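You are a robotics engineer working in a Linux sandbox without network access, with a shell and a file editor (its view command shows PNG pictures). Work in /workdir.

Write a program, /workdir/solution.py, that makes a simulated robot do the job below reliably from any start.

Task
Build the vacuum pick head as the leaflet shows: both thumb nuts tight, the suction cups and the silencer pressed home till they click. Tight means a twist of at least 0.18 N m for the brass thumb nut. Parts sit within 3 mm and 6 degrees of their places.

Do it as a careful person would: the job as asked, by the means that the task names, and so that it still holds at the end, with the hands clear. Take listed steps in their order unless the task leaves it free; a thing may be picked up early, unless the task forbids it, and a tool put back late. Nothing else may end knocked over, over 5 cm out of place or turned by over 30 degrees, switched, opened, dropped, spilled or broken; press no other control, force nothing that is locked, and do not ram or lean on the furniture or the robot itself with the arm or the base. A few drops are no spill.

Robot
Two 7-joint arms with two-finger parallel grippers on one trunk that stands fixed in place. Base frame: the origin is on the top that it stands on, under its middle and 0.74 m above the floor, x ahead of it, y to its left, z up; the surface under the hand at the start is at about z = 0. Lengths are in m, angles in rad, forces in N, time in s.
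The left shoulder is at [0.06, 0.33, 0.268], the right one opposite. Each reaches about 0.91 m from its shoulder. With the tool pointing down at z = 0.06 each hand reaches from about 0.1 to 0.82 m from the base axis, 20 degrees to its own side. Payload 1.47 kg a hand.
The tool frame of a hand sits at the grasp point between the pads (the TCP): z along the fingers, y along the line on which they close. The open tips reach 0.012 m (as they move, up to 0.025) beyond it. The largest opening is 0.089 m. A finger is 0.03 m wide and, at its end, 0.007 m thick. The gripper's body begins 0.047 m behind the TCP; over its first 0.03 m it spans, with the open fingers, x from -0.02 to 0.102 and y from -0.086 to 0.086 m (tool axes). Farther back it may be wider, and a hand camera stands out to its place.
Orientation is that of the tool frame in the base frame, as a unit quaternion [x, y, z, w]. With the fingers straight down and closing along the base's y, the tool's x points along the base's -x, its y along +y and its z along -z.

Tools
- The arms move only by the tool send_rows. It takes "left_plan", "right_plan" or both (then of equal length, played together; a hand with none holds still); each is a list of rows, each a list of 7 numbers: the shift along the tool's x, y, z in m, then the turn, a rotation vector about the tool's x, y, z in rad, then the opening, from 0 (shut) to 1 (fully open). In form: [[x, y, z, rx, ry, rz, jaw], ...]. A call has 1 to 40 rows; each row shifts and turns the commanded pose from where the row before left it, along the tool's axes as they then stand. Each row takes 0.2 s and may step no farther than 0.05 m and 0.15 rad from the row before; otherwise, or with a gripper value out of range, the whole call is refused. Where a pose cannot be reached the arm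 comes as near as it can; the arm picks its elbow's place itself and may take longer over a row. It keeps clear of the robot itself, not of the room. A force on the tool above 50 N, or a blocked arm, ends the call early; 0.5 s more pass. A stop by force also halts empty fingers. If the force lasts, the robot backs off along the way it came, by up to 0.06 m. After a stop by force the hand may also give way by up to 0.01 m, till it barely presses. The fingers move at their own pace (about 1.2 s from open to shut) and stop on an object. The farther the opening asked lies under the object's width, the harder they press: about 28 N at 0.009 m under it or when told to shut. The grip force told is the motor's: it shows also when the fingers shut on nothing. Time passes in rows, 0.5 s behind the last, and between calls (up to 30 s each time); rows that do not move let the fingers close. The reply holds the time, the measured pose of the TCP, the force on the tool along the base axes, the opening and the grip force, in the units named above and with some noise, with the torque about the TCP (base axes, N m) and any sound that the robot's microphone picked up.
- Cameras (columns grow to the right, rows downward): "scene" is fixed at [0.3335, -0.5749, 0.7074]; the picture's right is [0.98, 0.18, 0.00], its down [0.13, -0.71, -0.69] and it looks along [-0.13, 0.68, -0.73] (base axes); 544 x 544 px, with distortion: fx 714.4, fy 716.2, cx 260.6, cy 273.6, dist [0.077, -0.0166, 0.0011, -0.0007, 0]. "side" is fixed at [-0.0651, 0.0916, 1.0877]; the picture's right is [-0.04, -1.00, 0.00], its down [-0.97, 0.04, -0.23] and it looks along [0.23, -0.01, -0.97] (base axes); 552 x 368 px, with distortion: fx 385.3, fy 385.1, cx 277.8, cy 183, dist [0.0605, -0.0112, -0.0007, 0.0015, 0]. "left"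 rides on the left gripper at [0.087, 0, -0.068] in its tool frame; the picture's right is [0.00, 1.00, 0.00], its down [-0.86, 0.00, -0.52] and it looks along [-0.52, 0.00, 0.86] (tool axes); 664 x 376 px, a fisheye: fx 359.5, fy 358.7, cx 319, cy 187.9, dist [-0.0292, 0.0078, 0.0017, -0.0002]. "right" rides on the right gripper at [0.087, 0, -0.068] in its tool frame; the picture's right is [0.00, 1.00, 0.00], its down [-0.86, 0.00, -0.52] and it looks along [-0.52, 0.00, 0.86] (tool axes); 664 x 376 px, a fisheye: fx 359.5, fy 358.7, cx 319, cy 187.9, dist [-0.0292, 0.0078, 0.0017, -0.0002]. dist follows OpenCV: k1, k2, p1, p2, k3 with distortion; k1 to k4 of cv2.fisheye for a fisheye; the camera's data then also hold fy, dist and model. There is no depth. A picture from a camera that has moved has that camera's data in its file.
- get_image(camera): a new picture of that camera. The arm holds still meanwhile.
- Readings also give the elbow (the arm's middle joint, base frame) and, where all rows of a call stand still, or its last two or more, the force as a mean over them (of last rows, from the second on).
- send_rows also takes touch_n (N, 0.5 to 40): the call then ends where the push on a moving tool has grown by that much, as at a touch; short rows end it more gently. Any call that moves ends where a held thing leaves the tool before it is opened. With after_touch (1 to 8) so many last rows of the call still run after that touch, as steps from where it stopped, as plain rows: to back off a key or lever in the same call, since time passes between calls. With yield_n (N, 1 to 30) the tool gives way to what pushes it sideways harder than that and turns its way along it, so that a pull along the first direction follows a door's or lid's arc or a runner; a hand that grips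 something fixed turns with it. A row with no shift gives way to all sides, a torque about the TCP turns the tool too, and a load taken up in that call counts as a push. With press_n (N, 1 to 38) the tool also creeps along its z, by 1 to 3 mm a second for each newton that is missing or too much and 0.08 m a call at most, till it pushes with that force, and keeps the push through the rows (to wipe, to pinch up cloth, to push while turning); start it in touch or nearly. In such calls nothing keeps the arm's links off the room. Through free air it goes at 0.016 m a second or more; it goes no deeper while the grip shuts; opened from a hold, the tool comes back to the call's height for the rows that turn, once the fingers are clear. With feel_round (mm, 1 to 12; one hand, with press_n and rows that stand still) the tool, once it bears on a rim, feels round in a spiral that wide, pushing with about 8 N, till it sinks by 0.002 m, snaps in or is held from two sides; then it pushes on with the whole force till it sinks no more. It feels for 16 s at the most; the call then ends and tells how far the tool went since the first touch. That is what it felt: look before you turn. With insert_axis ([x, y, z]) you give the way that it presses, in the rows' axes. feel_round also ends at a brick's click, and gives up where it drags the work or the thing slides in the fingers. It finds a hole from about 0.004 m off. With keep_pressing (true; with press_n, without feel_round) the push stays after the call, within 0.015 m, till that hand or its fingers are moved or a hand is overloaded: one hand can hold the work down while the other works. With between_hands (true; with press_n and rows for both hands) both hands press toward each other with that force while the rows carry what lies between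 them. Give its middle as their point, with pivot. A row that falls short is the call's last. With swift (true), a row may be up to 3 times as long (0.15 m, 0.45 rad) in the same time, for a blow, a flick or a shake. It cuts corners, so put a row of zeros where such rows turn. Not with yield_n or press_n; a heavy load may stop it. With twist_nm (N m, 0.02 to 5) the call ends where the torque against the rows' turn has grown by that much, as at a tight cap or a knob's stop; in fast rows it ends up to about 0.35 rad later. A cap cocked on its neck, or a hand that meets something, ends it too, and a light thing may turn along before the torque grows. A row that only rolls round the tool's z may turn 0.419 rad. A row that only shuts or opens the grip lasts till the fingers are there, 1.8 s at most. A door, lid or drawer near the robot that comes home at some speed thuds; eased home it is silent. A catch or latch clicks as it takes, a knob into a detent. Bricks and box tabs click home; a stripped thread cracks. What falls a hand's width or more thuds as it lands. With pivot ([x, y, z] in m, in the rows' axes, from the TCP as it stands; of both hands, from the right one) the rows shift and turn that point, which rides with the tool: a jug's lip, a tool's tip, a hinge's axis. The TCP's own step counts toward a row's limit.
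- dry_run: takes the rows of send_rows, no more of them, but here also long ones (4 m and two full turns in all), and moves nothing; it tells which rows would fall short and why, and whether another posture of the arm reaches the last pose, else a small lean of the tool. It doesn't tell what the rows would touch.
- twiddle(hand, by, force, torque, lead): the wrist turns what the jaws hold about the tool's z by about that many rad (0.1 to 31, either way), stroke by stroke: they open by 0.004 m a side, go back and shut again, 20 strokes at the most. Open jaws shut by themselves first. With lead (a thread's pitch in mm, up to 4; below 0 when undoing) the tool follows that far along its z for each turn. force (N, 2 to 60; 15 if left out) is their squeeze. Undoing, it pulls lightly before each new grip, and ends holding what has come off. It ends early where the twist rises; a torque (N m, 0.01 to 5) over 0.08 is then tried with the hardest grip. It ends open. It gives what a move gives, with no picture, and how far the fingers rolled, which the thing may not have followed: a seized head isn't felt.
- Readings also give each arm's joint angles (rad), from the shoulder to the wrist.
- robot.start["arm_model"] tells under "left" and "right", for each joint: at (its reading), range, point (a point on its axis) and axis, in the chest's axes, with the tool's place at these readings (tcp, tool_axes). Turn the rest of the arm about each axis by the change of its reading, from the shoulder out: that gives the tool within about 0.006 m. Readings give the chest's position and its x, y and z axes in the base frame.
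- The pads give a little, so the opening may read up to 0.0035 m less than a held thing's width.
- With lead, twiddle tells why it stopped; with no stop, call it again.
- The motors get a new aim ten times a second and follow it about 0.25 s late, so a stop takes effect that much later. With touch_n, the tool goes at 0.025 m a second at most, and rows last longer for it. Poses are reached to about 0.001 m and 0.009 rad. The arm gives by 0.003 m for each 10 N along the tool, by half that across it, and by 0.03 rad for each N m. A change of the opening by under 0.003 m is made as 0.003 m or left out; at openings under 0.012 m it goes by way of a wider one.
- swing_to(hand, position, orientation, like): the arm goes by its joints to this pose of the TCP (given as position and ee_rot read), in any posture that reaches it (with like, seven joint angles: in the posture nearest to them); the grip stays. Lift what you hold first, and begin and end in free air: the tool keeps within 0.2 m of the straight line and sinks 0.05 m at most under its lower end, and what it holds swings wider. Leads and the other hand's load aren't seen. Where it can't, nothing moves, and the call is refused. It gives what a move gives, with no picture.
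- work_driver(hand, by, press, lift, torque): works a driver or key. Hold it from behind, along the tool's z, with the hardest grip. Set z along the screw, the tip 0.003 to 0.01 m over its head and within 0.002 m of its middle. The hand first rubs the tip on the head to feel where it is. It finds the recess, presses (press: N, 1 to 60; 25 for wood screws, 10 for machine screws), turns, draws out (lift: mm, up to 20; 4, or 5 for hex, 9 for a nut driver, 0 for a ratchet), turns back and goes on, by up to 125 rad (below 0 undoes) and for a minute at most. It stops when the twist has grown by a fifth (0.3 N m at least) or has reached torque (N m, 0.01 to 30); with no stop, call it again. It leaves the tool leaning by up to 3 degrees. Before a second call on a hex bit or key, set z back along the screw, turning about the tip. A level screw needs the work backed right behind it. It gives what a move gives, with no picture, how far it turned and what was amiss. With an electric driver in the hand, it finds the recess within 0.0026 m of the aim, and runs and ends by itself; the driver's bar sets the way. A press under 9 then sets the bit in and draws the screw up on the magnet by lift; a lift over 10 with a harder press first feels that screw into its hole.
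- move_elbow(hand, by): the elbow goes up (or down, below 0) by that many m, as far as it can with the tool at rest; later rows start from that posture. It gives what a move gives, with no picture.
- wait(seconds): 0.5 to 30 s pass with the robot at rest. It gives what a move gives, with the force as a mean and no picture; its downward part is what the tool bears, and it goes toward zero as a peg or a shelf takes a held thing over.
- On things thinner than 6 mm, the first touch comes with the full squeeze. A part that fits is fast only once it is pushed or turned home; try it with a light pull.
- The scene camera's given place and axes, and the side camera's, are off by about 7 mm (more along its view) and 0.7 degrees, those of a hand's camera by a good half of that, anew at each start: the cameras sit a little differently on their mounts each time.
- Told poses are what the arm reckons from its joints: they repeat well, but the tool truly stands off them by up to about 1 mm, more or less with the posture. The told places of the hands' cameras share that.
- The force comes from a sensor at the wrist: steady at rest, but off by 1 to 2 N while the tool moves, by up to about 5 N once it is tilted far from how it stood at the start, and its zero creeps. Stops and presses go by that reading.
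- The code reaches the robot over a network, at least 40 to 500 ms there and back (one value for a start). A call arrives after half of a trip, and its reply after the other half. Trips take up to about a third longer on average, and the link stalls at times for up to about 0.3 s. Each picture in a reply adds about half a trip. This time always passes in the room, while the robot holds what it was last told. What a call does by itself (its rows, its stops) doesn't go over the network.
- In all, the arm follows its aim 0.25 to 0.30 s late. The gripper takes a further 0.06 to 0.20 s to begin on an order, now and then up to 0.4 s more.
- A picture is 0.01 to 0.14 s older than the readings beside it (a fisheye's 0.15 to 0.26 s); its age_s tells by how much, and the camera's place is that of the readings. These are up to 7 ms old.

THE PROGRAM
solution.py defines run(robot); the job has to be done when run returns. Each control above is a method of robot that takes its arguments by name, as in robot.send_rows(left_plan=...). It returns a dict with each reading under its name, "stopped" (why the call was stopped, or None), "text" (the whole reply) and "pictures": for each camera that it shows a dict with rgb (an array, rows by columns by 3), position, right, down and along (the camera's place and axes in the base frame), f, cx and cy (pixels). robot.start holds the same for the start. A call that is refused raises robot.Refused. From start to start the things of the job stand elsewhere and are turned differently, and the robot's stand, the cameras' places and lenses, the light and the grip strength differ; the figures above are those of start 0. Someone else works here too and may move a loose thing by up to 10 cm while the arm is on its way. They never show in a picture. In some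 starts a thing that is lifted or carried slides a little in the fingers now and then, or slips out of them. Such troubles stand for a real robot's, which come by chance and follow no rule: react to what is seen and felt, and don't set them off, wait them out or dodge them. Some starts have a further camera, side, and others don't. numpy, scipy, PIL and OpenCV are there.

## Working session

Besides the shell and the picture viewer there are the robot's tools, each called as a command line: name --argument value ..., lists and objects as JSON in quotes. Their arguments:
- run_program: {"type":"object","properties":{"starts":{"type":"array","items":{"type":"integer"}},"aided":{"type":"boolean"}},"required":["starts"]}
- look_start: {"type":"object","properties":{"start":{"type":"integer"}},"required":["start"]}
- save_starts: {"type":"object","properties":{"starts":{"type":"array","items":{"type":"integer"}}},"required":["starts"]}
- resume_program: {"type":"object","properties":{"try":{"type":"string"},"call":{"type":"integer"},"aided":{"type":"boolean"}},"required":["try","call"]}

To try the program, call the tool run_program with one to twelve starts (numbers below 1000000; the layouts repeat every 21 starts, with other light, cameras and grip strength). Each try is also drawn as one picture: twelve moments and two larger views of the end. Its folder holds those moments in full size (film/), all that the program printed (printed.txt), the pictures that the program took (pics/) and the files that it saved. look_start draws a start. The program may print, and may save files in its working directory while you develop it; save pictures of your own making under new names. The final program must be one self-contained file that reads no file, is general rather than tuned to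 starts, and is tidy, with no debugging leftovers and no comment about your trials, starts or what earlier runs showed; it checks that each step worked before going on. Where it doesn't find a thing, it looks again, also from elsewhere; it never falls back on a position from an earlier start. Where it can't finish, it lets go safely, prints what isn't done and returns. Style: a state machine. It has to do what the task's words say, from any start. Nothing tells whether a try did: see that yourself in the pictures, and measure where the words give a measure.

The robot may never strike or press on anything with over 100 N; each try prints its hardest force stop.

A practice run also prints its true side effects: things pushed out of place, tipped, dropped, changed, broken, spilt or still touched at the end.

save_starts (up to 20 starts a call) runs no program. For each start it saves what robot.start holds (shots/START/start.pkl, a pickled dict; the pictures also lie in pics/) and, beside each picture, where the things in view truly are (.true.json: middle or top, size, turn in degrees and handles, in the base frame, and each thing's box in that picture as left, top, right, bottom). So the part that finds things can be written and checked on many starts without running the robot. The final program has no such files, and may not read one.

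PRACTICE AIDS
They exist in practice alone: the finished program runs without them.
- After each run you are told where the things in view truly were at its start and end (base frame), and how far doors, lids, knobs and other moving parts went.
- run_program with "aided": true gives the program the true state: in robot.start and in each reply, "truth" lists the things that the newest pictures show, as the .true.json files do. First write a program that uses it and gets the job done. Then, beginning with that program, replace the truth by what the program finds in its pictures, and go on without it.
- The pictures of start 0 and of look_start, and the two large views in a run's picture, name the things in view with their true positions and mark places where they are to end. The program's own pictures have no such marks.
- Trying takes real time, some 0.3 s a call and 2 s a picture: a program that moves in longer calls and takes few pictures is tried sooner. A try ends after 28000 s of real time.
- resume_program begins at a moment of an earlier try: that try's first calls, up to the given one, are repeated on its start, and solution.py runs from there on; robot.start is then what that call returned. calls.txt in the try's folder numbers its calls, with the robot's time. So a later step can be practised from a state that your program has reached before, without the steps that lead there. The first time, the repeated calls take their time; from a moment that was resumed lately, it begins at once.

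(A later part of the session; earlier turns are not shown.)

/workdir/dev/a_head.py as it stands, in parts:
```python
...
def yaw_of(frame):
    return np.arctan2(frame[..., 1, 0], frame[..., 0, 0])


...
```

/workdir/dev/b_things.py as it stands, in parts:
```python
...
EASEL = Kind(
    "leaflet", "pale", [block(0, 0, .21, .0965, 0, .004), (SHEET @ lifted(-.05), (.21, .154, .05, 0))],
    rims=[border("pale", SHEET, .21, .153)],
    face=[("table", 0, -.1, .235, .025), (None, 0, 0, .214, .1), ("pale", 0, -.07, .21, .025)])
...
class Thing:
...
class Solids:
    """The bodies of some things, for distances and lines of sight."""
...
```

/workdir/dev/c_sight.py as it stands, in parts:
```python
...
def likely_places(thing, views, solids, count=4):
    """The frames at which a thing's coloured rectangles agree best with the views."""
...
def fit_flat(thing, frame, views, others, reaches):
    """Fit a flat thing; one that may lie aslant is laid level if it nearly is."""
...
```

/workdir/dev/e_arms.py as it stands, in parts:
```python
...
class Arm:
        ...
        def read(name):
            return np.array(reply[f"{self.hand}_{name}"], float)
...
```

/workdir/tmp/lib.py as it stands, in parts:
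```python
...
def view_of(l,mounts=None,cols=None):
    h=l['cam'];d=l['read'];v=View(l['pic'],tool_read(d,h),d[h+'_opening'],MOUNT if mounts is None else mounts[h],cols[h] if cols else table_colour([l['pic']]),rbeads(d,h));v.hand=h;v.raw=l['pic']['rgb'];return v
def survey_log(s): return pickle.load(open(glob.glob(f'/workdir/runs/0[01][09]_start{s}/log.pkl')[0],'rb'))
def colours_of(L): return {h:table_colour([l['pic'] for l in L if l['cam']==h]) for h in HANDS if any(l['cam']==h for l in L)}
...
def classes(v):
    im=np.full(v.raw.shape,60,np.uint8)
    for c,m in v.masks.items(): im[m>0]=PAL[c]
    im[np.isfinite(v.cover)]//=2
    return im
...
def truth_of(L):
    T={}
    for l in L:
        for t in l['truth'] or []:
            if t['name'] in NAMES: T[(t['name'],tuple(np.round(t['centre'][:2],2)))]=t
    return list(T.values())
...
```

View /workdir/tmp/m.png

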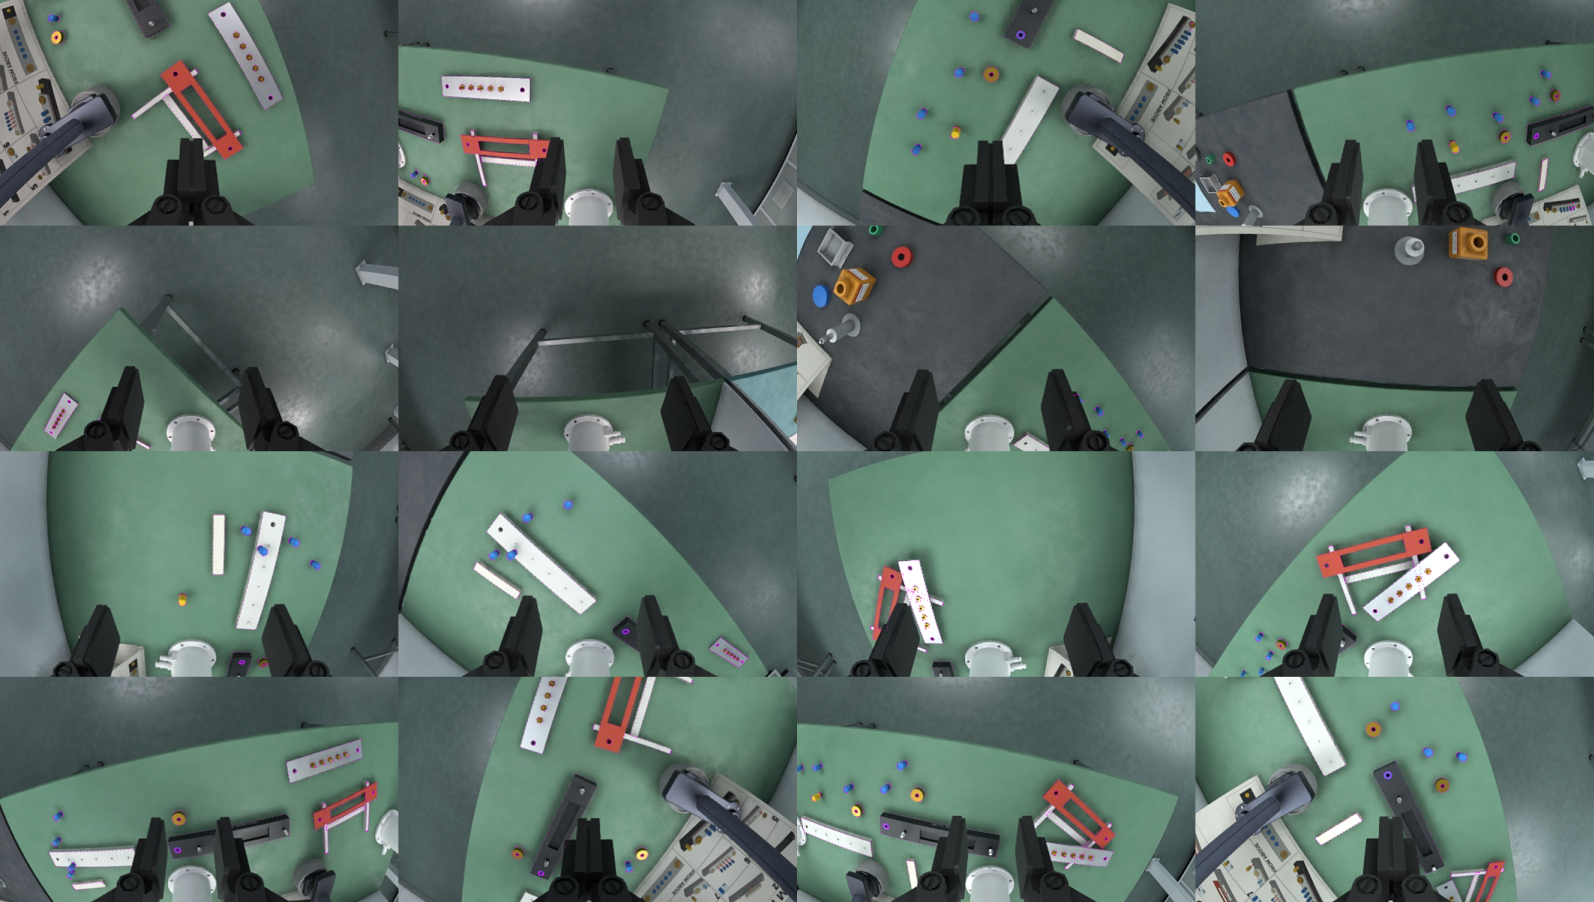

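```bash
cd /workdir; export OMP_NUM_THREADS=1; sed -i "s/for c,m in v.masks.items(): im\[m>0\]=PAL\[c\]/for c in PAL: im[v.masks[c]>0]=PAL[c]/" tmp/lib.py; cat > tmp/t17.py <<'E'
exec(open('tmp/lib.py').read())
M=pickle.load(open('tmp/mounts.pkl','rb'))
for s in map(int,sys.argv[1:]):
    L=survey_log(s);C=colours_of(L);V=[view_of(l,M[s],C) for l in L];th=Thing(EASEL,np.eye(4));out=''
    for F in likely_places(th,V,Solids([]),14):
        f=fit_flat(th,F,V,Solids([]),(12,8,4,3));out+=f" ({F[0,3]:.2f},{F[1,3]:.2f},{np.degrees(yaw_of(F)):.0f}):{f.quality:.2f}/{f.shown:.1f}"
    print(s,[(t['centre'],t['yaw']) for t in truth_of(L) if 'leaf' in t['name']],out)
E
python tmp/t17.py 27 35 40 23 39
```

```text
27 []  (0.03,0.18,90):0.21/1.3 (0.03,0.15,90):0.06/1.2 (0.03,0.22,90):0.25/1.2 (0.03,0.12,90):0.09/1.4 (-0.18,-0.14,90):0.82/1.0 (0.03,0.07,90):0.14/1.5 (-0.18,-0.17,85):0.00/0.7 (0.02,0.04,90):0.11/1.6 (0.16,0.19,-85):0.16/1.6 (-0.18,-0.10,90):0.04/1.0 (0.03,0.25,90):0.12/1.1 (-0.19,-0.26,85):0.22/1.0 (-0.19,-0.22,85):0.02/0.2 (-0.18,-0.01,170):0.16/1.1
35 [([-0.169, -0.303, 0.133], 86.0)]  (-0.17,-0.30,85):0.80/1.0 (0.03,0.18,90):0.13/1.2 (-0.17,-0.33,85):0.10/1.0 (0.03,0.15,90):0.08/1.2 (-0.16,-0.27,85):0.04/0.9 (0.03,0.22,90):0.22/1.2 (0.03,0.12,90):0.05/1.3 (-0.17,-0.36,85):0.05/1.0 (0.03,0.09,90):0.06/1.5 (0.16,0.18,-90):0.06/1.7 (0.03,0.06,90):0.06/1.5 (-0.16,-0.24,85):0.18/0.6 (0.26,-0.39,-85):0.21/1.9 (0.15,0.21,-85):0.17/1.6
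40 [([-0.163, 0.142, 0.133], 90.0)]  (0.12,0.50,90):0.18/1.4 (0.25,0.50,-90):0.12/1.9 (0.12,0.54,90):0.03/1.4 (0.25,0.54,-90):0.01/1.8 (-0.16,0.14,90):0.96/0.8 (0.12,0.60,90):0.04/1.5 (0.25,0.59,-95):0.00/1.6 (0.25,0.62,-90):0.01/1.7 (0.12,0.57,90):0.05/1.5 (0.12,0.64,85):0.09/1.5 (0.25,0.47,-90):0.17/1.8 (0.12,0.47,90):0.08/1.3 (-0.16,0.18,90):0.12/0.8 (-0.16,0.21,90):0.32/0.2
23 [([0.453, 0.262, 0.133], -78.0)]  (0.45,0.26,-80):0.69/2.5 (0.21,0.97,0):0.00/0.1 (0.44,0.29,-80):0.06/2.5 (0.24,0.97,0):0.00/0.2 (0.34,0.97,0):0.00/0.3 (0.18,0.97,0):0.00/0.1 (0.27,0.97,0):0.00/0.3 (0.30,0.97,0):0.07/0.3 (0.18,-0.04,90):0.09/1.8 (0.18,-0.10,90):0.04/1.9 (0.18,-0.14,90):0.12/1.9 (0.46,0.23,-80):0.14/2.6 (0.18,-0.01,90):0.09/1.6 (0.44,0.32,-80):0.04/2.3
39 [([0.47, 0.157, 0.133], -94.0)]  (0.47,0.16,-95):0.74/2.7 (0.47,0.19,-95):0.07/2.6 (0.47,0.13,-95):0.09/2.6 (0.48,0.22,-95):0.07/2.6 (0.46,0.10,-95):0.05/2.6 (0.18,-0.14,90):0.12/2.0 (0.48,0.26,-95):0.09/2.4 (0.18,-0.10,90):0.02/2.0 (0.18,-0.07,90):0.03/2.0 (0.46,0.06,-95):0.07/2.6 (0.18,-0.04,90):0.04/1.9 (0.18,-0.01,90):0.16/1.6 (0.32,-0.02,-90):0.20/2.4 (0.32,-0.05,-90):0.03/2.6
```

```bash
cd /workdir; ls -la . dev tmp | head -120; wc -l dev/*.py
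```

```text
.:
total 84
drwxr-xr-x  8 agent agent  4096 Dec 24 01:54 .
drwxr-xr-x 22 root  root   4096 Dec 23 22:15 ..
drwxr-xr-x  2 agent agent  4096 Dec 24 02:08 dev
drwxr-xr-x  2 agent agent  4096 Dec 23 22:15 pics
drwxr-xr-x 35 agent agent  4096 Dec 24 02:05 runs
drwxr-xr-x 42 agent agent  4096 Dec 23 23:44 shots
-rw-r--r--  1 agent agent 44196 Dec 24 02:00 solution.py
drwxr-xr-x  3 agent agent  4096 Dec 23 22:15 start0
drwxr-xr-x  7 agent agent  4096 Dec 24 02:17 tmp

dev:
total 104
drwxr-xr-x 2 agent agent  4096 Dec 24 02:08 .
drwxr-xr-x 8 agent agent  4096 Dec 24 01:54 ..
-rw-r--r-- 1 agent agent  8967 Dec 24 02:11 a_head.py
-rw-r--r-- 1 agent agent 11268 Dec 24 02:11 b_things.py
-rw-r--r-- 1 agent agent 24821 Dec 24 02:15 c_sight.py
-rw-r--r-- 1 agent agent  4919 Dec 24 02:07 d_plan.py
-rw-r--r-- 1 agent agent  1680 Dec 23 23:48 e1.py
-rw-r--r-- 1 agent agent   470 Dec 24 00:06 e2.py
-rw-r--r-- 1 agent agent  2442 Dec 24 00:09 e3.py
-rw-r--r-- 1 agent agent  2103 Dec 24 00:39 e4.py
-rw-r--r-- 1 agent agent  8178 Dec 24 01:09 e5.py
-rw-r--r-- 1 agent agent  3308 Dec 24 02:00 e_arms.py
-rw-r--r-- 1 agent agent  1649 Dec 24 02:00 x_survey.py
-rw-r--r-- 1 agent agent  4020 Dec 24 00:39 xlib.py

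tmp:
total 4420
drwxr-xr-x 7 agent agent    4096 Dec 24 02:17 .
drwxr-xr-x 8 agent agent    4096 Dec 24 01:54 ..
-rw-r--r-- 1 agent agent    1544 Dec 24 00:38 D0.pkl
-rw-r--r-- 1 agent agent    1544 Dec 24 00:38 D1.pkl
-rw-r--r-- 1 agent agent    1823 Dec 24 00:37 ba.py
-rw-r--r-- 1 agent agent     415 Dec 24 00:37 ba0.pkl
-rw-r--r-- 1 agent agent    4075 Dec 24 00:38 ba2.py
-rw-r--r-- 1 agent agent     686 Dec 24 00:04 caps.py
-rw-r--r-- 1 agent agent     905 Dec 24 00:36 col.py
-rw-r--r-- 1 agent agent    1008 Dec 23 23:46 l2.py
-rw-r--r-- 1 agent agent    1881 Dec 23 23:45 lay.py
-rw-r--r-- 1 agent agent    2954 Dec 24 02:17 lib.py
-rw-r--r-- 1 agent agent 1913922 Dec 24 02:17 m.png
-rw-r--r-- 1 agent agent 1289054 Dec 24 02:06 m1.png
-rw-r--r-- 1 agent agent  945352 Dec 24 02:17 m2.png
-rw-r--r-- 1 agent agent  152285 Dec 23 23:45 map.png
-rw-r--r-- 1 agent agent     722 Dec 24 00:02 mont.py
-rw-r--r-- 1 agent agent    7063 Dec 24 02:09 mounts.pkl
-rw-r--r-- 1 agent agent     294 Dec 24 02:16 o0
-rw-r--r-- 1 agent agent     611 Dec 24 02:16 o1
-rw-r--r-- 1 agent agent   19786 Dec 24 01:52 old_exp.py
-rw-r--r-- 1 agent agent    7588 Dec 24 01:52 old_head.py
-rw-r--r-- 1 agent agent    1872 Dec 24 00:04 ov.py
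-rw-r--r-- 1 agent agent   19171 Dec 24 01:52 s.py
-rw-r--r-- 1 agent agent     874 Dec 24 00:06 t1.py
-rw-r--r-- 1 agent agent     560 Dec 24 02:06 t10.py
-rw-r--r-- 1 agent agent    1008 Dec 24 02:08 t11.py
-rw-r--r-- 1 agent agent     917 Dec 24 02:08 t12.py
-rw-r--r-- 1 agent agent    2400 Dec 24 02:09 t13.py
-rw-r--r-- 1 agent agent     559 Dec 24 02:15 t14.py
-rw-r--r-- 1 agent agent     741 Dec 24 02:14 t15.py
-rw-r--r-- 1 agent agent     980 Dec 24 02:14 t16.py
-rw-r--r-- 1 agent agent     487 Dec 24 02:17 t17.py
-rw-r--r-- 1 agent agent     584 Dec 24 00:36 t2.py
-rw-r--r-- 1 agent agent    1552 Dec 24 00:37 t3.py
-rw-r--r-- 1 agent agent    1984 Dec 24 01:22 t4.py
-rw-r--r-- 1 agent agent    1157 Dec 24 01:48 t5.py
-rw-r--r-- 1 agent agent     340 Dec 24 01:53 t6.py
-rw-r--r-- 1 agent agent     476 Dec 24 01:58 t7.py
-rw-r--r-- 1 agent agent     865 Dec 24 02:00 t8.py
-rw-r--r-- 1 agent agent     196 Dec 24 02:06 t9.py
drwxr-xr-x 2 agent agent    4096 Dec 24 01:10 ticket0
drwxr-xr-x 2 agent agent    4096 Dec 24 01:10 ticket1
drwxr-xr-x 2 agent agent    4096 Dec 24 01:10 ticket2
drwxr-xr-x 2 agent agent    4096 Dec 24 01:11 ticket3
drwxr-xr-x 2 agent agent    4096 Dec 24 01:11 ticket4
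-rw-r--r-- 1 agent agent    2475 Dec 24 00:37 vcore.py
  223 dev/a_head.py
  250 dev/b_things.py
  431 dev/c_sight.py
   88 dev/d_plan.py
   34 dev/e1.py
   12 dev/e2.py
   38 dev/e3.py
   39 dev/e4.py
  122 dev/e5.py
   78 dev/e_arms.py
   35 dev/x_survey.py
   69 dev/xlib.py
 1419 total
```

```bash
cd /workdir; cat dev/a_head.py dev/b_things.py
```

```text
import copy
import heapq
import itertools
from dataclasses import dataclass, field, replace

import cv2
import numpy as np
from scipy import ndimage
from scipy.spatial import ConvexHull, cKDTree
from scipy.spatial.transform import Rotation

HANDS = ("left", "right")
SIDE = {"left": -1.0, "right": 1.0}
OTHER = {"left": "right", "right": "left"}
UP = np.array([0.0, 0.0, 1.0])
rad = np.radians


class Trouble(Exception):
    """A step did not work; the state machine looks again and tries anew."""


# ---------------------------------------------------------------- geometry

def unit(v):
    return v / np.maximum(np.linalg.norm(v, axis=-1, keepdims=True), 1e-12)


def dot(a, b):
    return np.sum(a * b, axis=-1)


def wrap(angle):
    return (angle + np.pi) % (2 * np.pi) - np.pi


def pose(shift=(0, 0, 0), turn=(0, 0, 0)):
    """4 x 4 pose (or a stack of them) from a shift and a rotation vector."""
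    shift, turn = np.broadcast_arrays(np.asarray(shift, float), np.asarray(turn, float))
    out = np.zeros(shift.shape[:-1] + (4, 4))
    turns = Rotation.from_rotvec(turn.reshape(-1, 3).copy()).as_matrix()
    out[..., :3, :3] = turns.reshape(shift.shape[:-1] + (3, 3))
    out[..., :3, 3] = shift
    out[..., 3, 3] = 1
    return out


def about(axis, angle):
    """Pose (or a stack) that turns about the x, y or z axis: 0, 1 or 2."""
    return pose(turn=np.asarray(angle, float)[..., None] * np.eye(3)[axis])


def inverse(frame):
    return np.linalg.inv(frame)


def carry(frame, points):
    """Points given in a frame (or a stack of frames), in its parent frame."""
    points = np.asarray(points, float)
    if points.ndim == 1:
        return frame[..., :3, :3] @ points + frame[..., :3, 3]
    return points @ np.swapaxes(frame[..., :3, :3], -1, -2) + frame[..., None, :3, 3]


def shifted(frame, by):
    out = np.array(frame)
    out[..., :3, 3] += by
    return out


def turn_of(frame):
    return Rotation.from_matrix(frame[..., :3, :3]).as_rotvec()


def yaw_of(frame):
    return np.arctan2(frame[..., 1, 0], frame[..., 0, 0])


def lean_of(frame):
    """Angle between a tool's z and straight down."""
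    return np.arccos(np.clip(-frame[..., 2, 2], -1, 1))


def flat(x, y, yaw=0.0, z=0.0):
    return pose((x, y, z), (0, 0, yaw))


POINTING_DOWN = about(0, np.pi)


def tool_at(point, yaw, lean=0.0):
    """Tool pose with its x toward yaw; a positive lean tips its z that way too."""
    return shifted(about(2, yaw) @ POINTING_DOWN @ about(1, lean), point)


# -------------------------------------------------------------------- arms
# The left arm mirrors the right one. Links are given for the folded right arm.

SHOULDER = np.array([0.06, -0.33, 0.268])
JOINT_POINTS = np.array([[0, 0, 0], [0, 0, 0], [0, 0, .293], [.0525, 0, .293],
                         [.13, 0, -.0495], [.13, 0, -.0495], [.206, 0, -.1465]])
JOINT_AXES = np.array([[0, 0, 1], [0, 1, 0], [0, 0, 1], [0, 1, 0],
                       [0, 0, -1], [0, 1, 0], [0, 0, -1]], float)
JOINT_ZERO = np.array([0, 0, 0, np.pi, 0, 0, 0])
FOLDED_TOOL = pose((.206, 0, -.2965)) @ POINTING_DOWN
WRIST_BACK, WRIST_OUT = 0.247, 0.076
UPPER_ARM, FOREARM = np.hypot(.0525, .293), np.hypot(.0775, .3425)
UPPER_BEND, FORE_BEND = np.arctan2(.0525, .293), np.arctan2(.0775, .3425)
LINKS = [(0, (0, 0, -.25), (0, 0, -.1), .048), (1, (0, 0, -.1), (0, 0, 0), .048),
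         (1, (0, 0, 0), (0, .07, 0), .048), (2, (0, .08, 0), (0, .08, .118), .046),
         (2, (0, .08, .118), (0, 0, .118), .046), (2, (0, 0, .118), (0, 0, .2), .044),
         (3, (0, 0, .2), (.0525, 0, .293), .044), (4, (.0525, -.07, .293), (.13, -.07, .213), .042),
         (4, (.13, -.07, .213), (.13, 0, .15), .042), (5, (.13, 0, .15), (.13, .05, -.0495), .042),
         (6, (.13, 0, -.0495), (.206, 0, -.0495), .042), (6, (.206, 0, -.0495), (.206, 0, -.14), .041)]


def beads(start, end, radius, gap=0.03):
    """A capsule as a row of spheres (x, y, z, radius)."""
    count = int(np.ceil(np.linalg.norm(np.subtract(end, start)) / gap)) + 1
    return np.c_[np.linspace(start, end, count), np.full(count, radius)]


LINK_BEADS = [np.vstack([beads(a, b, r) for n, a, b, r in LINKS if n == link]) for link in range(7)]
BEAD_LINK = np.concatenate([np.full(len(b), n) for n, b in enumerate(LINK_BEADS)])


def base_of(hand):
    return SHOULDER[:2] * [1, SIDE[hand]]


def mirrored(hand, tool):
    flip = np.array([1, SIDE[hand], 1, 1])
    return tool * flip * flip[:, None]


def link_frames(joints):
    """Poses of the right arm's links at these joint angles (one set or a stack)."""
    joints = np.asarray(joints, float) - JOINT_ZERO
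    frames = [np.broadcast_to(pose(SHOULDER), joints.shape[:-1] + (4, 4))]
    for n, point in enumerate(JOINT_POINTS):
        frames.append(frames[-1] @ pose(point, joints[..., n, None] * JOINT_AXES[n]) @ pose(-point))
    return frames


def arm_at(hand, joints):
    """The tool's pose, and spheres that cover the arm's links."""
    frames = link_frames(joints)
    spheres = np.concatenate([place_beads(f, b) for f, b in zip(frames, LINK_BEADS)], axis=-2)
    return mirrored(hand, frames[7] @ FOLDED_TOOL), spheres * [1, SIDE[hand], 1, 1]


def place_beads(frame, spheres):
    centres = carry(frame, spheres[:, :3])
    return np.concatenate([centres, np.broadcast_to(spheres[:, 3:], centres.shape[:-1] + (1,))], -1)


def posture(hand, tool):
    """Elbow-up joint angles for tool poses, and how far (rad) they stay from the joints' ends."""
    tool = mirrored(hand, tool)
    along = tool[..., :3, 2]
    head = tool[..., :3, 3] - WRIST_BACK * along - SHOULDER
    forearm = unit(head * [1, 1, 0]) - 0.5 * UP
    outward = np.zeros_like(head)
    for _ in range(14):
        aim = unit(forearm - dot(forearm, along)[..., None] * along)
        outward = unit(0.4 * outward + 0.6 * aim)
        wrist = head - WRIST_OUT * outward
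        heading = unit(wrist * [1, 1, 0])
        reach = np.linalg.norm(wrist, axis=-1)
        at_shoulder = np.arccos(np.clip(
            (UPPER_ARM ** 2 + reach ** 2 - FOREARM ** 2) / (2 * UPPER_ARM * reach), -1, 1))
        at_elbow = np.arccos(np.clip(
            (UPPER_ARM ** 2 + FOREARM ** 2 - reach ** 2) / (2 * UPPER_ARM * FOREARM), -1, 1))
        q2 = np.arccos(wrist[..., 2] / reach) - at_shoulder - UPPER_BEND
        q4 = np.pi - at_elbow + UPPER_BEND + FORE_BEND
        forearm = np.sin(q2 + q4)[..., None] * heading + np.cos(q2 + q4)[..., None] * UP
    across, hinge = np.cross(UP, heading), np.cross(outward, along)
    q1 = np.arctan2(heading[..., 1], heading[..., 0])
    q5 = np.arctan2(dot(np.cross(across, hinge), forearm), dot(across, hinge))
    q6 = np.arccos(np.clip(dot(forearm, along), -1, 1))
    q7 = np.arctan2(dot(np.cross(outward, tool[..., :3, 0]), along), dot(outward, tool[..., :3, 0]))
    room = np.min([2.6 - abs(q1), q2 + 1.9, 3.14 - q4, q4 - 0.75, 2.2 - abs(q5), q6 - 0.2,
                   3.0 - q6, 2.95 - abs(q7), 0.4 - 4 * np.linalg.norm(aim - outward, axis=-1)], axis=0)
    return np.stack([q1, q2, 0 * q1, q4, q5, q6, q7], -1), room


def around_base(hand, radius, heading, height, lean=0.0):
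    """Tool pose at a heading from the arm's base (positive: inward), the camera on its far side."""
    point = SHOULDER * [1, 1, 0] + [radius * np.cos(heading), radius * np.sin(heading), height]
    return mirrored(hand, tool_at(point, heading, lean))


# -------------------------------------------------------------------- hand

WIDEST, HALF_FINGER = 0.0888, 0.015
BODY_BEADS = np.vstack([
    beads((0, -.016, -.095), (0, .016, -.095), .038), beads((0, -.008, -.13), (0, .008, -.13), .04),
    beads((0, -.035, -.07), (0, .035, -.07), .02), beads((.035, 0, -.13), (.08, 0, -.08), .012, .015),
    [[.088, 0, -.07, .023], [-.044, 0, -.11, .023]]])
POST_BEADS = np.vstack([[[0, 0, .01, .047], [0, 0, .04, .045]],
                        beads((-.08, 0, .1), (.045, 0, .1), .024, .015),
                        beads((-.02, 0, .1), (-.15, 0, .7), .022, .025)])


def tip(opening):
    """How far the finger tips stand beyond the TCP."""
    return np.sqrt(0.055 ** 2 - (opening / 2 - 0.009) ** 2) - 0.0309


def finger_beads(opening):
    """Spheres that cover both fingers, in the tool's frame."""
    finger = [(x, .0035, -back, .0035) for x in np.linspace(-.0115, .0115, 5) for back in (.0035, .009, .015)]
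    finger += [(x, .006, -back, .006) for x in (-.009, 0, .009) for back in (.024, .033, .042)]
    finger += [(-.005, .013, -.05, .012), (.005, .013, -.05, .012), (0, .022, -.067, .02)]
    finger = np.array(finger) + [0, opening / 2, tip(opening), 0]
    return np.vstack([finger, finger * [1, -1, 1, 1]])


def base_beads(hand):
    """Spheres that cover the flange and the plugs at an arm's foot."""
    turns = np.linspace(0, 2 * np.pi, 24, endpoint=False)
    flange = np.c_[.053 * np.cos(turns), .053 * np.sin(turns), 0 * turns + .004, 0 * turns + .011]
    return np.vstack([flange, beads((-.05, 0, .03), (-.085, 0, .03), .025, .02)]) + [*base_of(hand), 0, 0]


# ------------------------------------------------------------------ things
# A thing's frame lies in the middle of its underside, with x along its length.

STUDS, MIDDLE, PORT = (-0.1215, 0.0725), -0.0245, 0.1215
BARBS = (-0.05, -0.025, 0.0, 0.025, 0.05)


def block(x, y, half_x, half_y, low, high, corner=0.0):
    """A box with round corners: its pose, and its half sizes with the corners' radius."""
    return pose((x, y, (low + high) / 2)), (half_x, half_y, (high - low) / 2, corner)


def pillar(x, radius, low, high):
    return block(x, 0, radius, radius, low, high, radius)


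def circle(x, radius, z, count=24):
    turns = (np.arange(count) + 0.5) * 2 * np.pi / count
    return np.c_[x + radius * np.sin(turns), radius * np.cos(turns), np.full(count, z)]


def lathe(x, profile):
    """Points on a turned shape, from pairs of height and radius."""
    return np.vstack([circle(x, radius, z) for z, radius in profile])


@dataclass
class Rim:
    """Edges across which a colour's channel falls; where a side shows, they lie lower by sink."""
    colour: str
    points: np.ndarray
    along: np.ndarray
    outward: np.ndarray
    sink: float = 0.0


def border(colour, frame, half_x, half_y, hole=False, sink=0.0):
    """The rim of a rectangle that lies in a frame's xy plane."""
    rows = []
    for axis, length, offset in ((0, half_x, half_y), (1, half_y, half_x)):
        along, outward = np.eye(3)[axis], np.eye(3)[1 - axis]
        steps = np.linspace(-1, 1, int(np.clip(length / 0.004, 5, 26))) * (length - 0.002)
        rows += [(step * along + side * offset * outward, along, side * outward)
                 for side in (1, -1) for step in steps]
    points, along, outward = np.swapaxes(rows, 0, 1) @ frame[:3, :3].T
    return Rim(colour, points + frame[:3, 3], along, -outward if hole else outward, sink)


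def bore(colour, x, radius, z):
    outward = circle(0, 1.0, 0.0, 12)
    return Rim(colour, outward * radius + [x, 0, z], np.cross(UP, outward), -outward)


def patches(colour, *boxes):
    """Rectangles (x, y, half sizes) of one colour with bare table round them, as seen from above."""
    return [(paint, x, y, half_x + grow, half_y + grow)
            for paint, grow in (("table", 0.013), (None, 0.004), (colour, -0.001))
            for x, y, half_x, half_y in boxes]


@dataclass(eq=False)
class Kind:
    name: str
    colour: str
    solids: list
    rims: list = ()     # edges to match in pictures
    knobs: list = ()    # colours and point clouds whose outlines are matched
    face: list = ()     # coloured rectangles to search for; round parts have none
    waist: float = 0.0  # height at which the fingers take it
    weight: float = 0.0

    def __post_init__(self):
        frame, size = self.solids[0]
        self.half_length, self.width, self.top = size[0], 2 * size[1], frame[2, 3] + size[2]
        self.round = not self.face


def lifted(z, x=0.0):
    return pose((x, 0, z))


MANIFOLD = Kind(
    "manifold", "dark",
    [block(0, 0, .137, .024, 0, .024)] + [pillar(x, .004, .024, .048) for x in STUDS],
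    rims=[border("dark", lifted(.024), .1372, .024, sink=.024), bore("blue", PORT, .004, .024)],
    knobs=[("blue", circle(PORT, .0072, .024))],
    face=patches("dark", (0, 0, .137, .024)) + [("blue", PORT, 0, .005, .005)], waist=.015, weight=6.7)
FILTER = Kind(
    "filter", "pale", [block(0, 0, .061, .011, 0, .013)],
    rims=[border("pale", lifted(.0125), .0607, .0107)],
    face=patches("pale", (0, 0, .061, .011)), waist=.009, weight=0.8)
GASKET = Kind(
    "gasket", "red", [block(0, 0, .113, .024, 0, .004)],
    rims=[border("pale", lifted(.004), .113, .024), border("pale", lifted(.004), .064, .0125, hole=True),
          bore("pale", -.097, .0045, .004), bore("pale", .097, .0045, .004)],
    face=patches("red", (0, 0, .113, .024)) + [(None, 0, 0, .066, .015)], waist=.003, weight=0.8)
PLATE = Kind(
    "cup plate", "pale", [block(0, 0, .113, .024, 0, .008)] + [pillar(x, .005, .008, .02) for x in BARBS],
    rims=[border("pale", lifted(.008), .113, .024),
          bore("pale", -.097, .0045, .008), bore("pale", .097, .0045, .008)],
    knobs=[("gold", np.vstack([circle(0, .0063, z, 6)[:, [1, 0, 2]] + [x, 0, 0] for z in (.008, .012)]
                              + [circle(x, .0025, .02, 12)])) for x in BARBS],
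    face=patches("pale", (0, 0, .113, .024)) + [("gold", x, 0, .004, .004) for x in BARBS],
    waist=.006, weight=2.4)
NUT = Kind(
    "thumb nut", "gold", [pillar(0, .014, 0, .016)], rims=[bore("pale", 0, .004, .016)],
    knobs=[("gold", lathe(0, [(0, .0138), (.016, .0138)]))], waist=.009)
CUP = Kind(
    "suction cup", "blue", [pillar(0, .0075, 0, .025)],
    knobs=[("blue", lathe(0, [(0, .0067), (.0137, .0075), (.025, .0075)]))], waist=.017)
SILENCER = Kind(
    "silencer", "gold", [pillar(0, .0076, .008, .039), pillar(0, .004, 0, .008)],
    knobs=[("gold", lathe(0, [(.0125, .0074), (.038, .0074), (.039, .0064)]))], waist=.028)
BOARD = Kind(
    "peg board", "pale", [block(0, 0, .135, .025, 0, .016), block(0, 0, .11, .002, .016, .021)],
    rims=[border("pale", lifted(.016), .135, .025)], face=patches("pale", (0, 0, .135, .025)))
REST = Kind(
    "plate rest", "pale",
    [block(x, 0, .005, .08, 0, .014) for x in (-.078, .078)] + [block(0, 0, .073, .007, 0, .006)],
    rims=[border("pale", lifted(.014, x), .005, .08) for x in (-.078, .078)]
    + [border("pale", lifted(.006), .073, .007)],
    face=patches("pale", (-.078, 0, .005, .08), (.078, 0, .005, .08), (0, 0, .073, .007)))
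SHEET = pose((0, -.018, .133), (rad(59.5), 0, 0))
EASEL = Kind(
    "leaflet", "pale", [block(0, 0, .21, .0965, 0, .004), (SHEET @ lifted(-.05), (.21, .154, .05, 0))],
    rims=[border("pale", SHEET, .21, .153)],
    face=[("table", 0, -.1, .235, .025), (None, 0, 0, .214, .1), ("pale", 0, -.07, .21, .025)])
FLAT_KINDS = (EASEL, GASKET, MANIFOLD, PLATE, BOARD, FILTER, REST)
PARTS = (MANIFOLD, FILTER, GASKET, PLATE, NUT, CUP, SILENCER)


@dataclass(eq=False)
class Seat:
    """A part's place on the manifold: how far along it, how high, and how high it first meets it."""
    name: str
    kind: Kind
    x: float
    home: float
    entry: float

    @property
    def place(self):
        return lifted(self.home, self.x)


SEATS = ([Seat("filter in its pocket", FILTER, MIDDLE, .0145, .024),
          Seat("gasket over the studs", GASKET, MIDDLE, .024, .048),
          Seat("cup plate over the studs", PLATE, MIDDLE, .028, .048)]
         + [Seat(f"thumb nut {n + 1} tight", NUT, x, .036, .048) for n, x in enumerate(STUDS)]
         + [Seat(f"suction cup {n + 1} on its barb", CUP, MIDDLE + x, .0402, .048) for n, x in enumerate(BARBS)]
         + [Seat("silencer in its port", SILENCER, PORT, .016, .024)])


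@dataclass(eq=False)
class Thing:
    kind: Kind
    frame: np.ndarray
    seen_from: float = 1.0                       # distance of the best look at it
    fitted: dict = field(default_factory=dict)   # seats that are taken, with the height of each part

    def members(self):
        """Its own kind and those of the parts on it, each with its place in the thing's frame."""
        return [(self.kind, np.eye(4))] + [(seat.kind, lifted(z, seat.x)) for seat, z in self.fitted.items()]

    def placed(self):
        return [(kind, self.frame @ place) for kind, place in self.members()]

    @property
    def middle(self):
        return carry(self.frame, (0, 0, self.kind.top / 2))

    def beads(self):
        """Spheres along its solids' edges, in its own frame."""
        out = []
        for kind, place in self.members():
            for frame, (half_x, half_y, half_z, corner) in kind.solids:
                radius = min(half_y, half_z)
                counts = np.ceil((np.array([half_x, half_y, half_z]) - radius) / max(radius, 0.006)) + 1
                spans = [np.linspace(radius - half, half - radius, int(min(count, 12)))
                         for half, count in zip((half_x, half_y, half_z), counts)]
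                points = np.array(list(itertools.product(*spans)))
                points = points[np.hypot(*points[:, :2].T) <= (corner or 1)]
                out.append(np.c_[carry(place @ frame, points), np.full(len(points), radius)])
        return np.vstack(out)


def resting(kind, quarters):
    """A part's frame over the point below its middle, tipped by so many quarter turns."""
    height = kind.width if quarters % 2 else kind.top
    return lifted(height / 2) @ about(1, quarters * np.pi / 2) @ lifted(-kind.top / 2)


def attitude(thing):
    """Whether it stands (0), lies (1) or stands on its head (2)."""
    return int(round(np.arccos(np.clip(thing.frame[2, 2], -1, 1)) / (np.pi / 2)))


def stance(thing):
    """The upright frame below its middle."""
    return thing.frame @ inverse(resting(thing.kind, attitude(thing)))


class Solids:
    """The bodies of some things, for distances and lines of sight."""
    FACES = unit(np.array([[1, 0, 0], [0, 1, 0], [0, 0, 1], [1, 1, 0], [1, -1, 0]], float))

    def __init__(self, members):
        self.solids = [(inverse(frame @ place), np.array(size))
                       for kind, frame in members for place, size in kind.solids]

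    @classmethod
    def of(cls, things):
        return cls([member for thing in things for member in thing.placed()])

    def __add__(self, other):
        both = Solids([])
        both.solids = self.solids + other.solids
        return both

    def distance(self, points, enough=0.08):
        """Distance of points from the nearest body, negative inside, and at most enough."""
        spread = points.reshape(-1, 3)
        out = np.full(len(spread), enough)
        for into, size in self.solids:
            centre = -into[:3, :3].T @ into[:3, 3]
            span = np.abs(into[:3, :3].T) @ size[:3] + enough
            near = np.flatnonzero(np.abs(spread[:, 1] - centre[1]) < span[1])
            near = near[np.all(np.abs(spread[near] - centre) < span, axis=1)]
            x, y, z = (np.abs(carry(into, spread[near])) - size[:3] + size[3] * np.array([1, 1, 0])).T
            side = np.hypot(np.maximum(x, 0), np.maximum(y, 0)) + np.minimum(np.maximum(x, y), 0) - size[3]
            gap = np.hypot(np.maximum(side, 0), np.maximum(z, 0)) + np.minimum(np.maximum(side, z), 0)
            out[near] = np.minimum(out[near], gap)
        return out.reshape(points.shape[:-1])

    def depth(self, eye, rays):
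        """How far rays from an eye run till they meet a body."""
        spread = rays.reshape(-1, 3)
        out = np.full(len(spread), np.inf)
        for into, size in self.solids:
            start = carry(into, eye)
            near = np.flatnonzero((spread @ (start @ into[:3, :3])) ** 2 > start @ start - size[:3] @ size[:3])
            if len(near):
                half = np.r_[size[:3], [(size[0] + size[1] - 2 * size[3]) / np.sqrt(2) + size[3]] * 2]
                start, slope = self.FACES @ start, spread[near] @ (self.FACES @ into[:3, :3]).T + 1e-9
                one, other = (-half - start) / slope, (half - start) / slope
                enter, leave = np.minimum(one, other).max(-1), np.maximum(one, other).min(-1)
                out[near] = np.minimum(out[near], np.where((enter < leave) & (enter > 0), enter, np.inf))
        return out.reshape(rays.shape[:-1])
```

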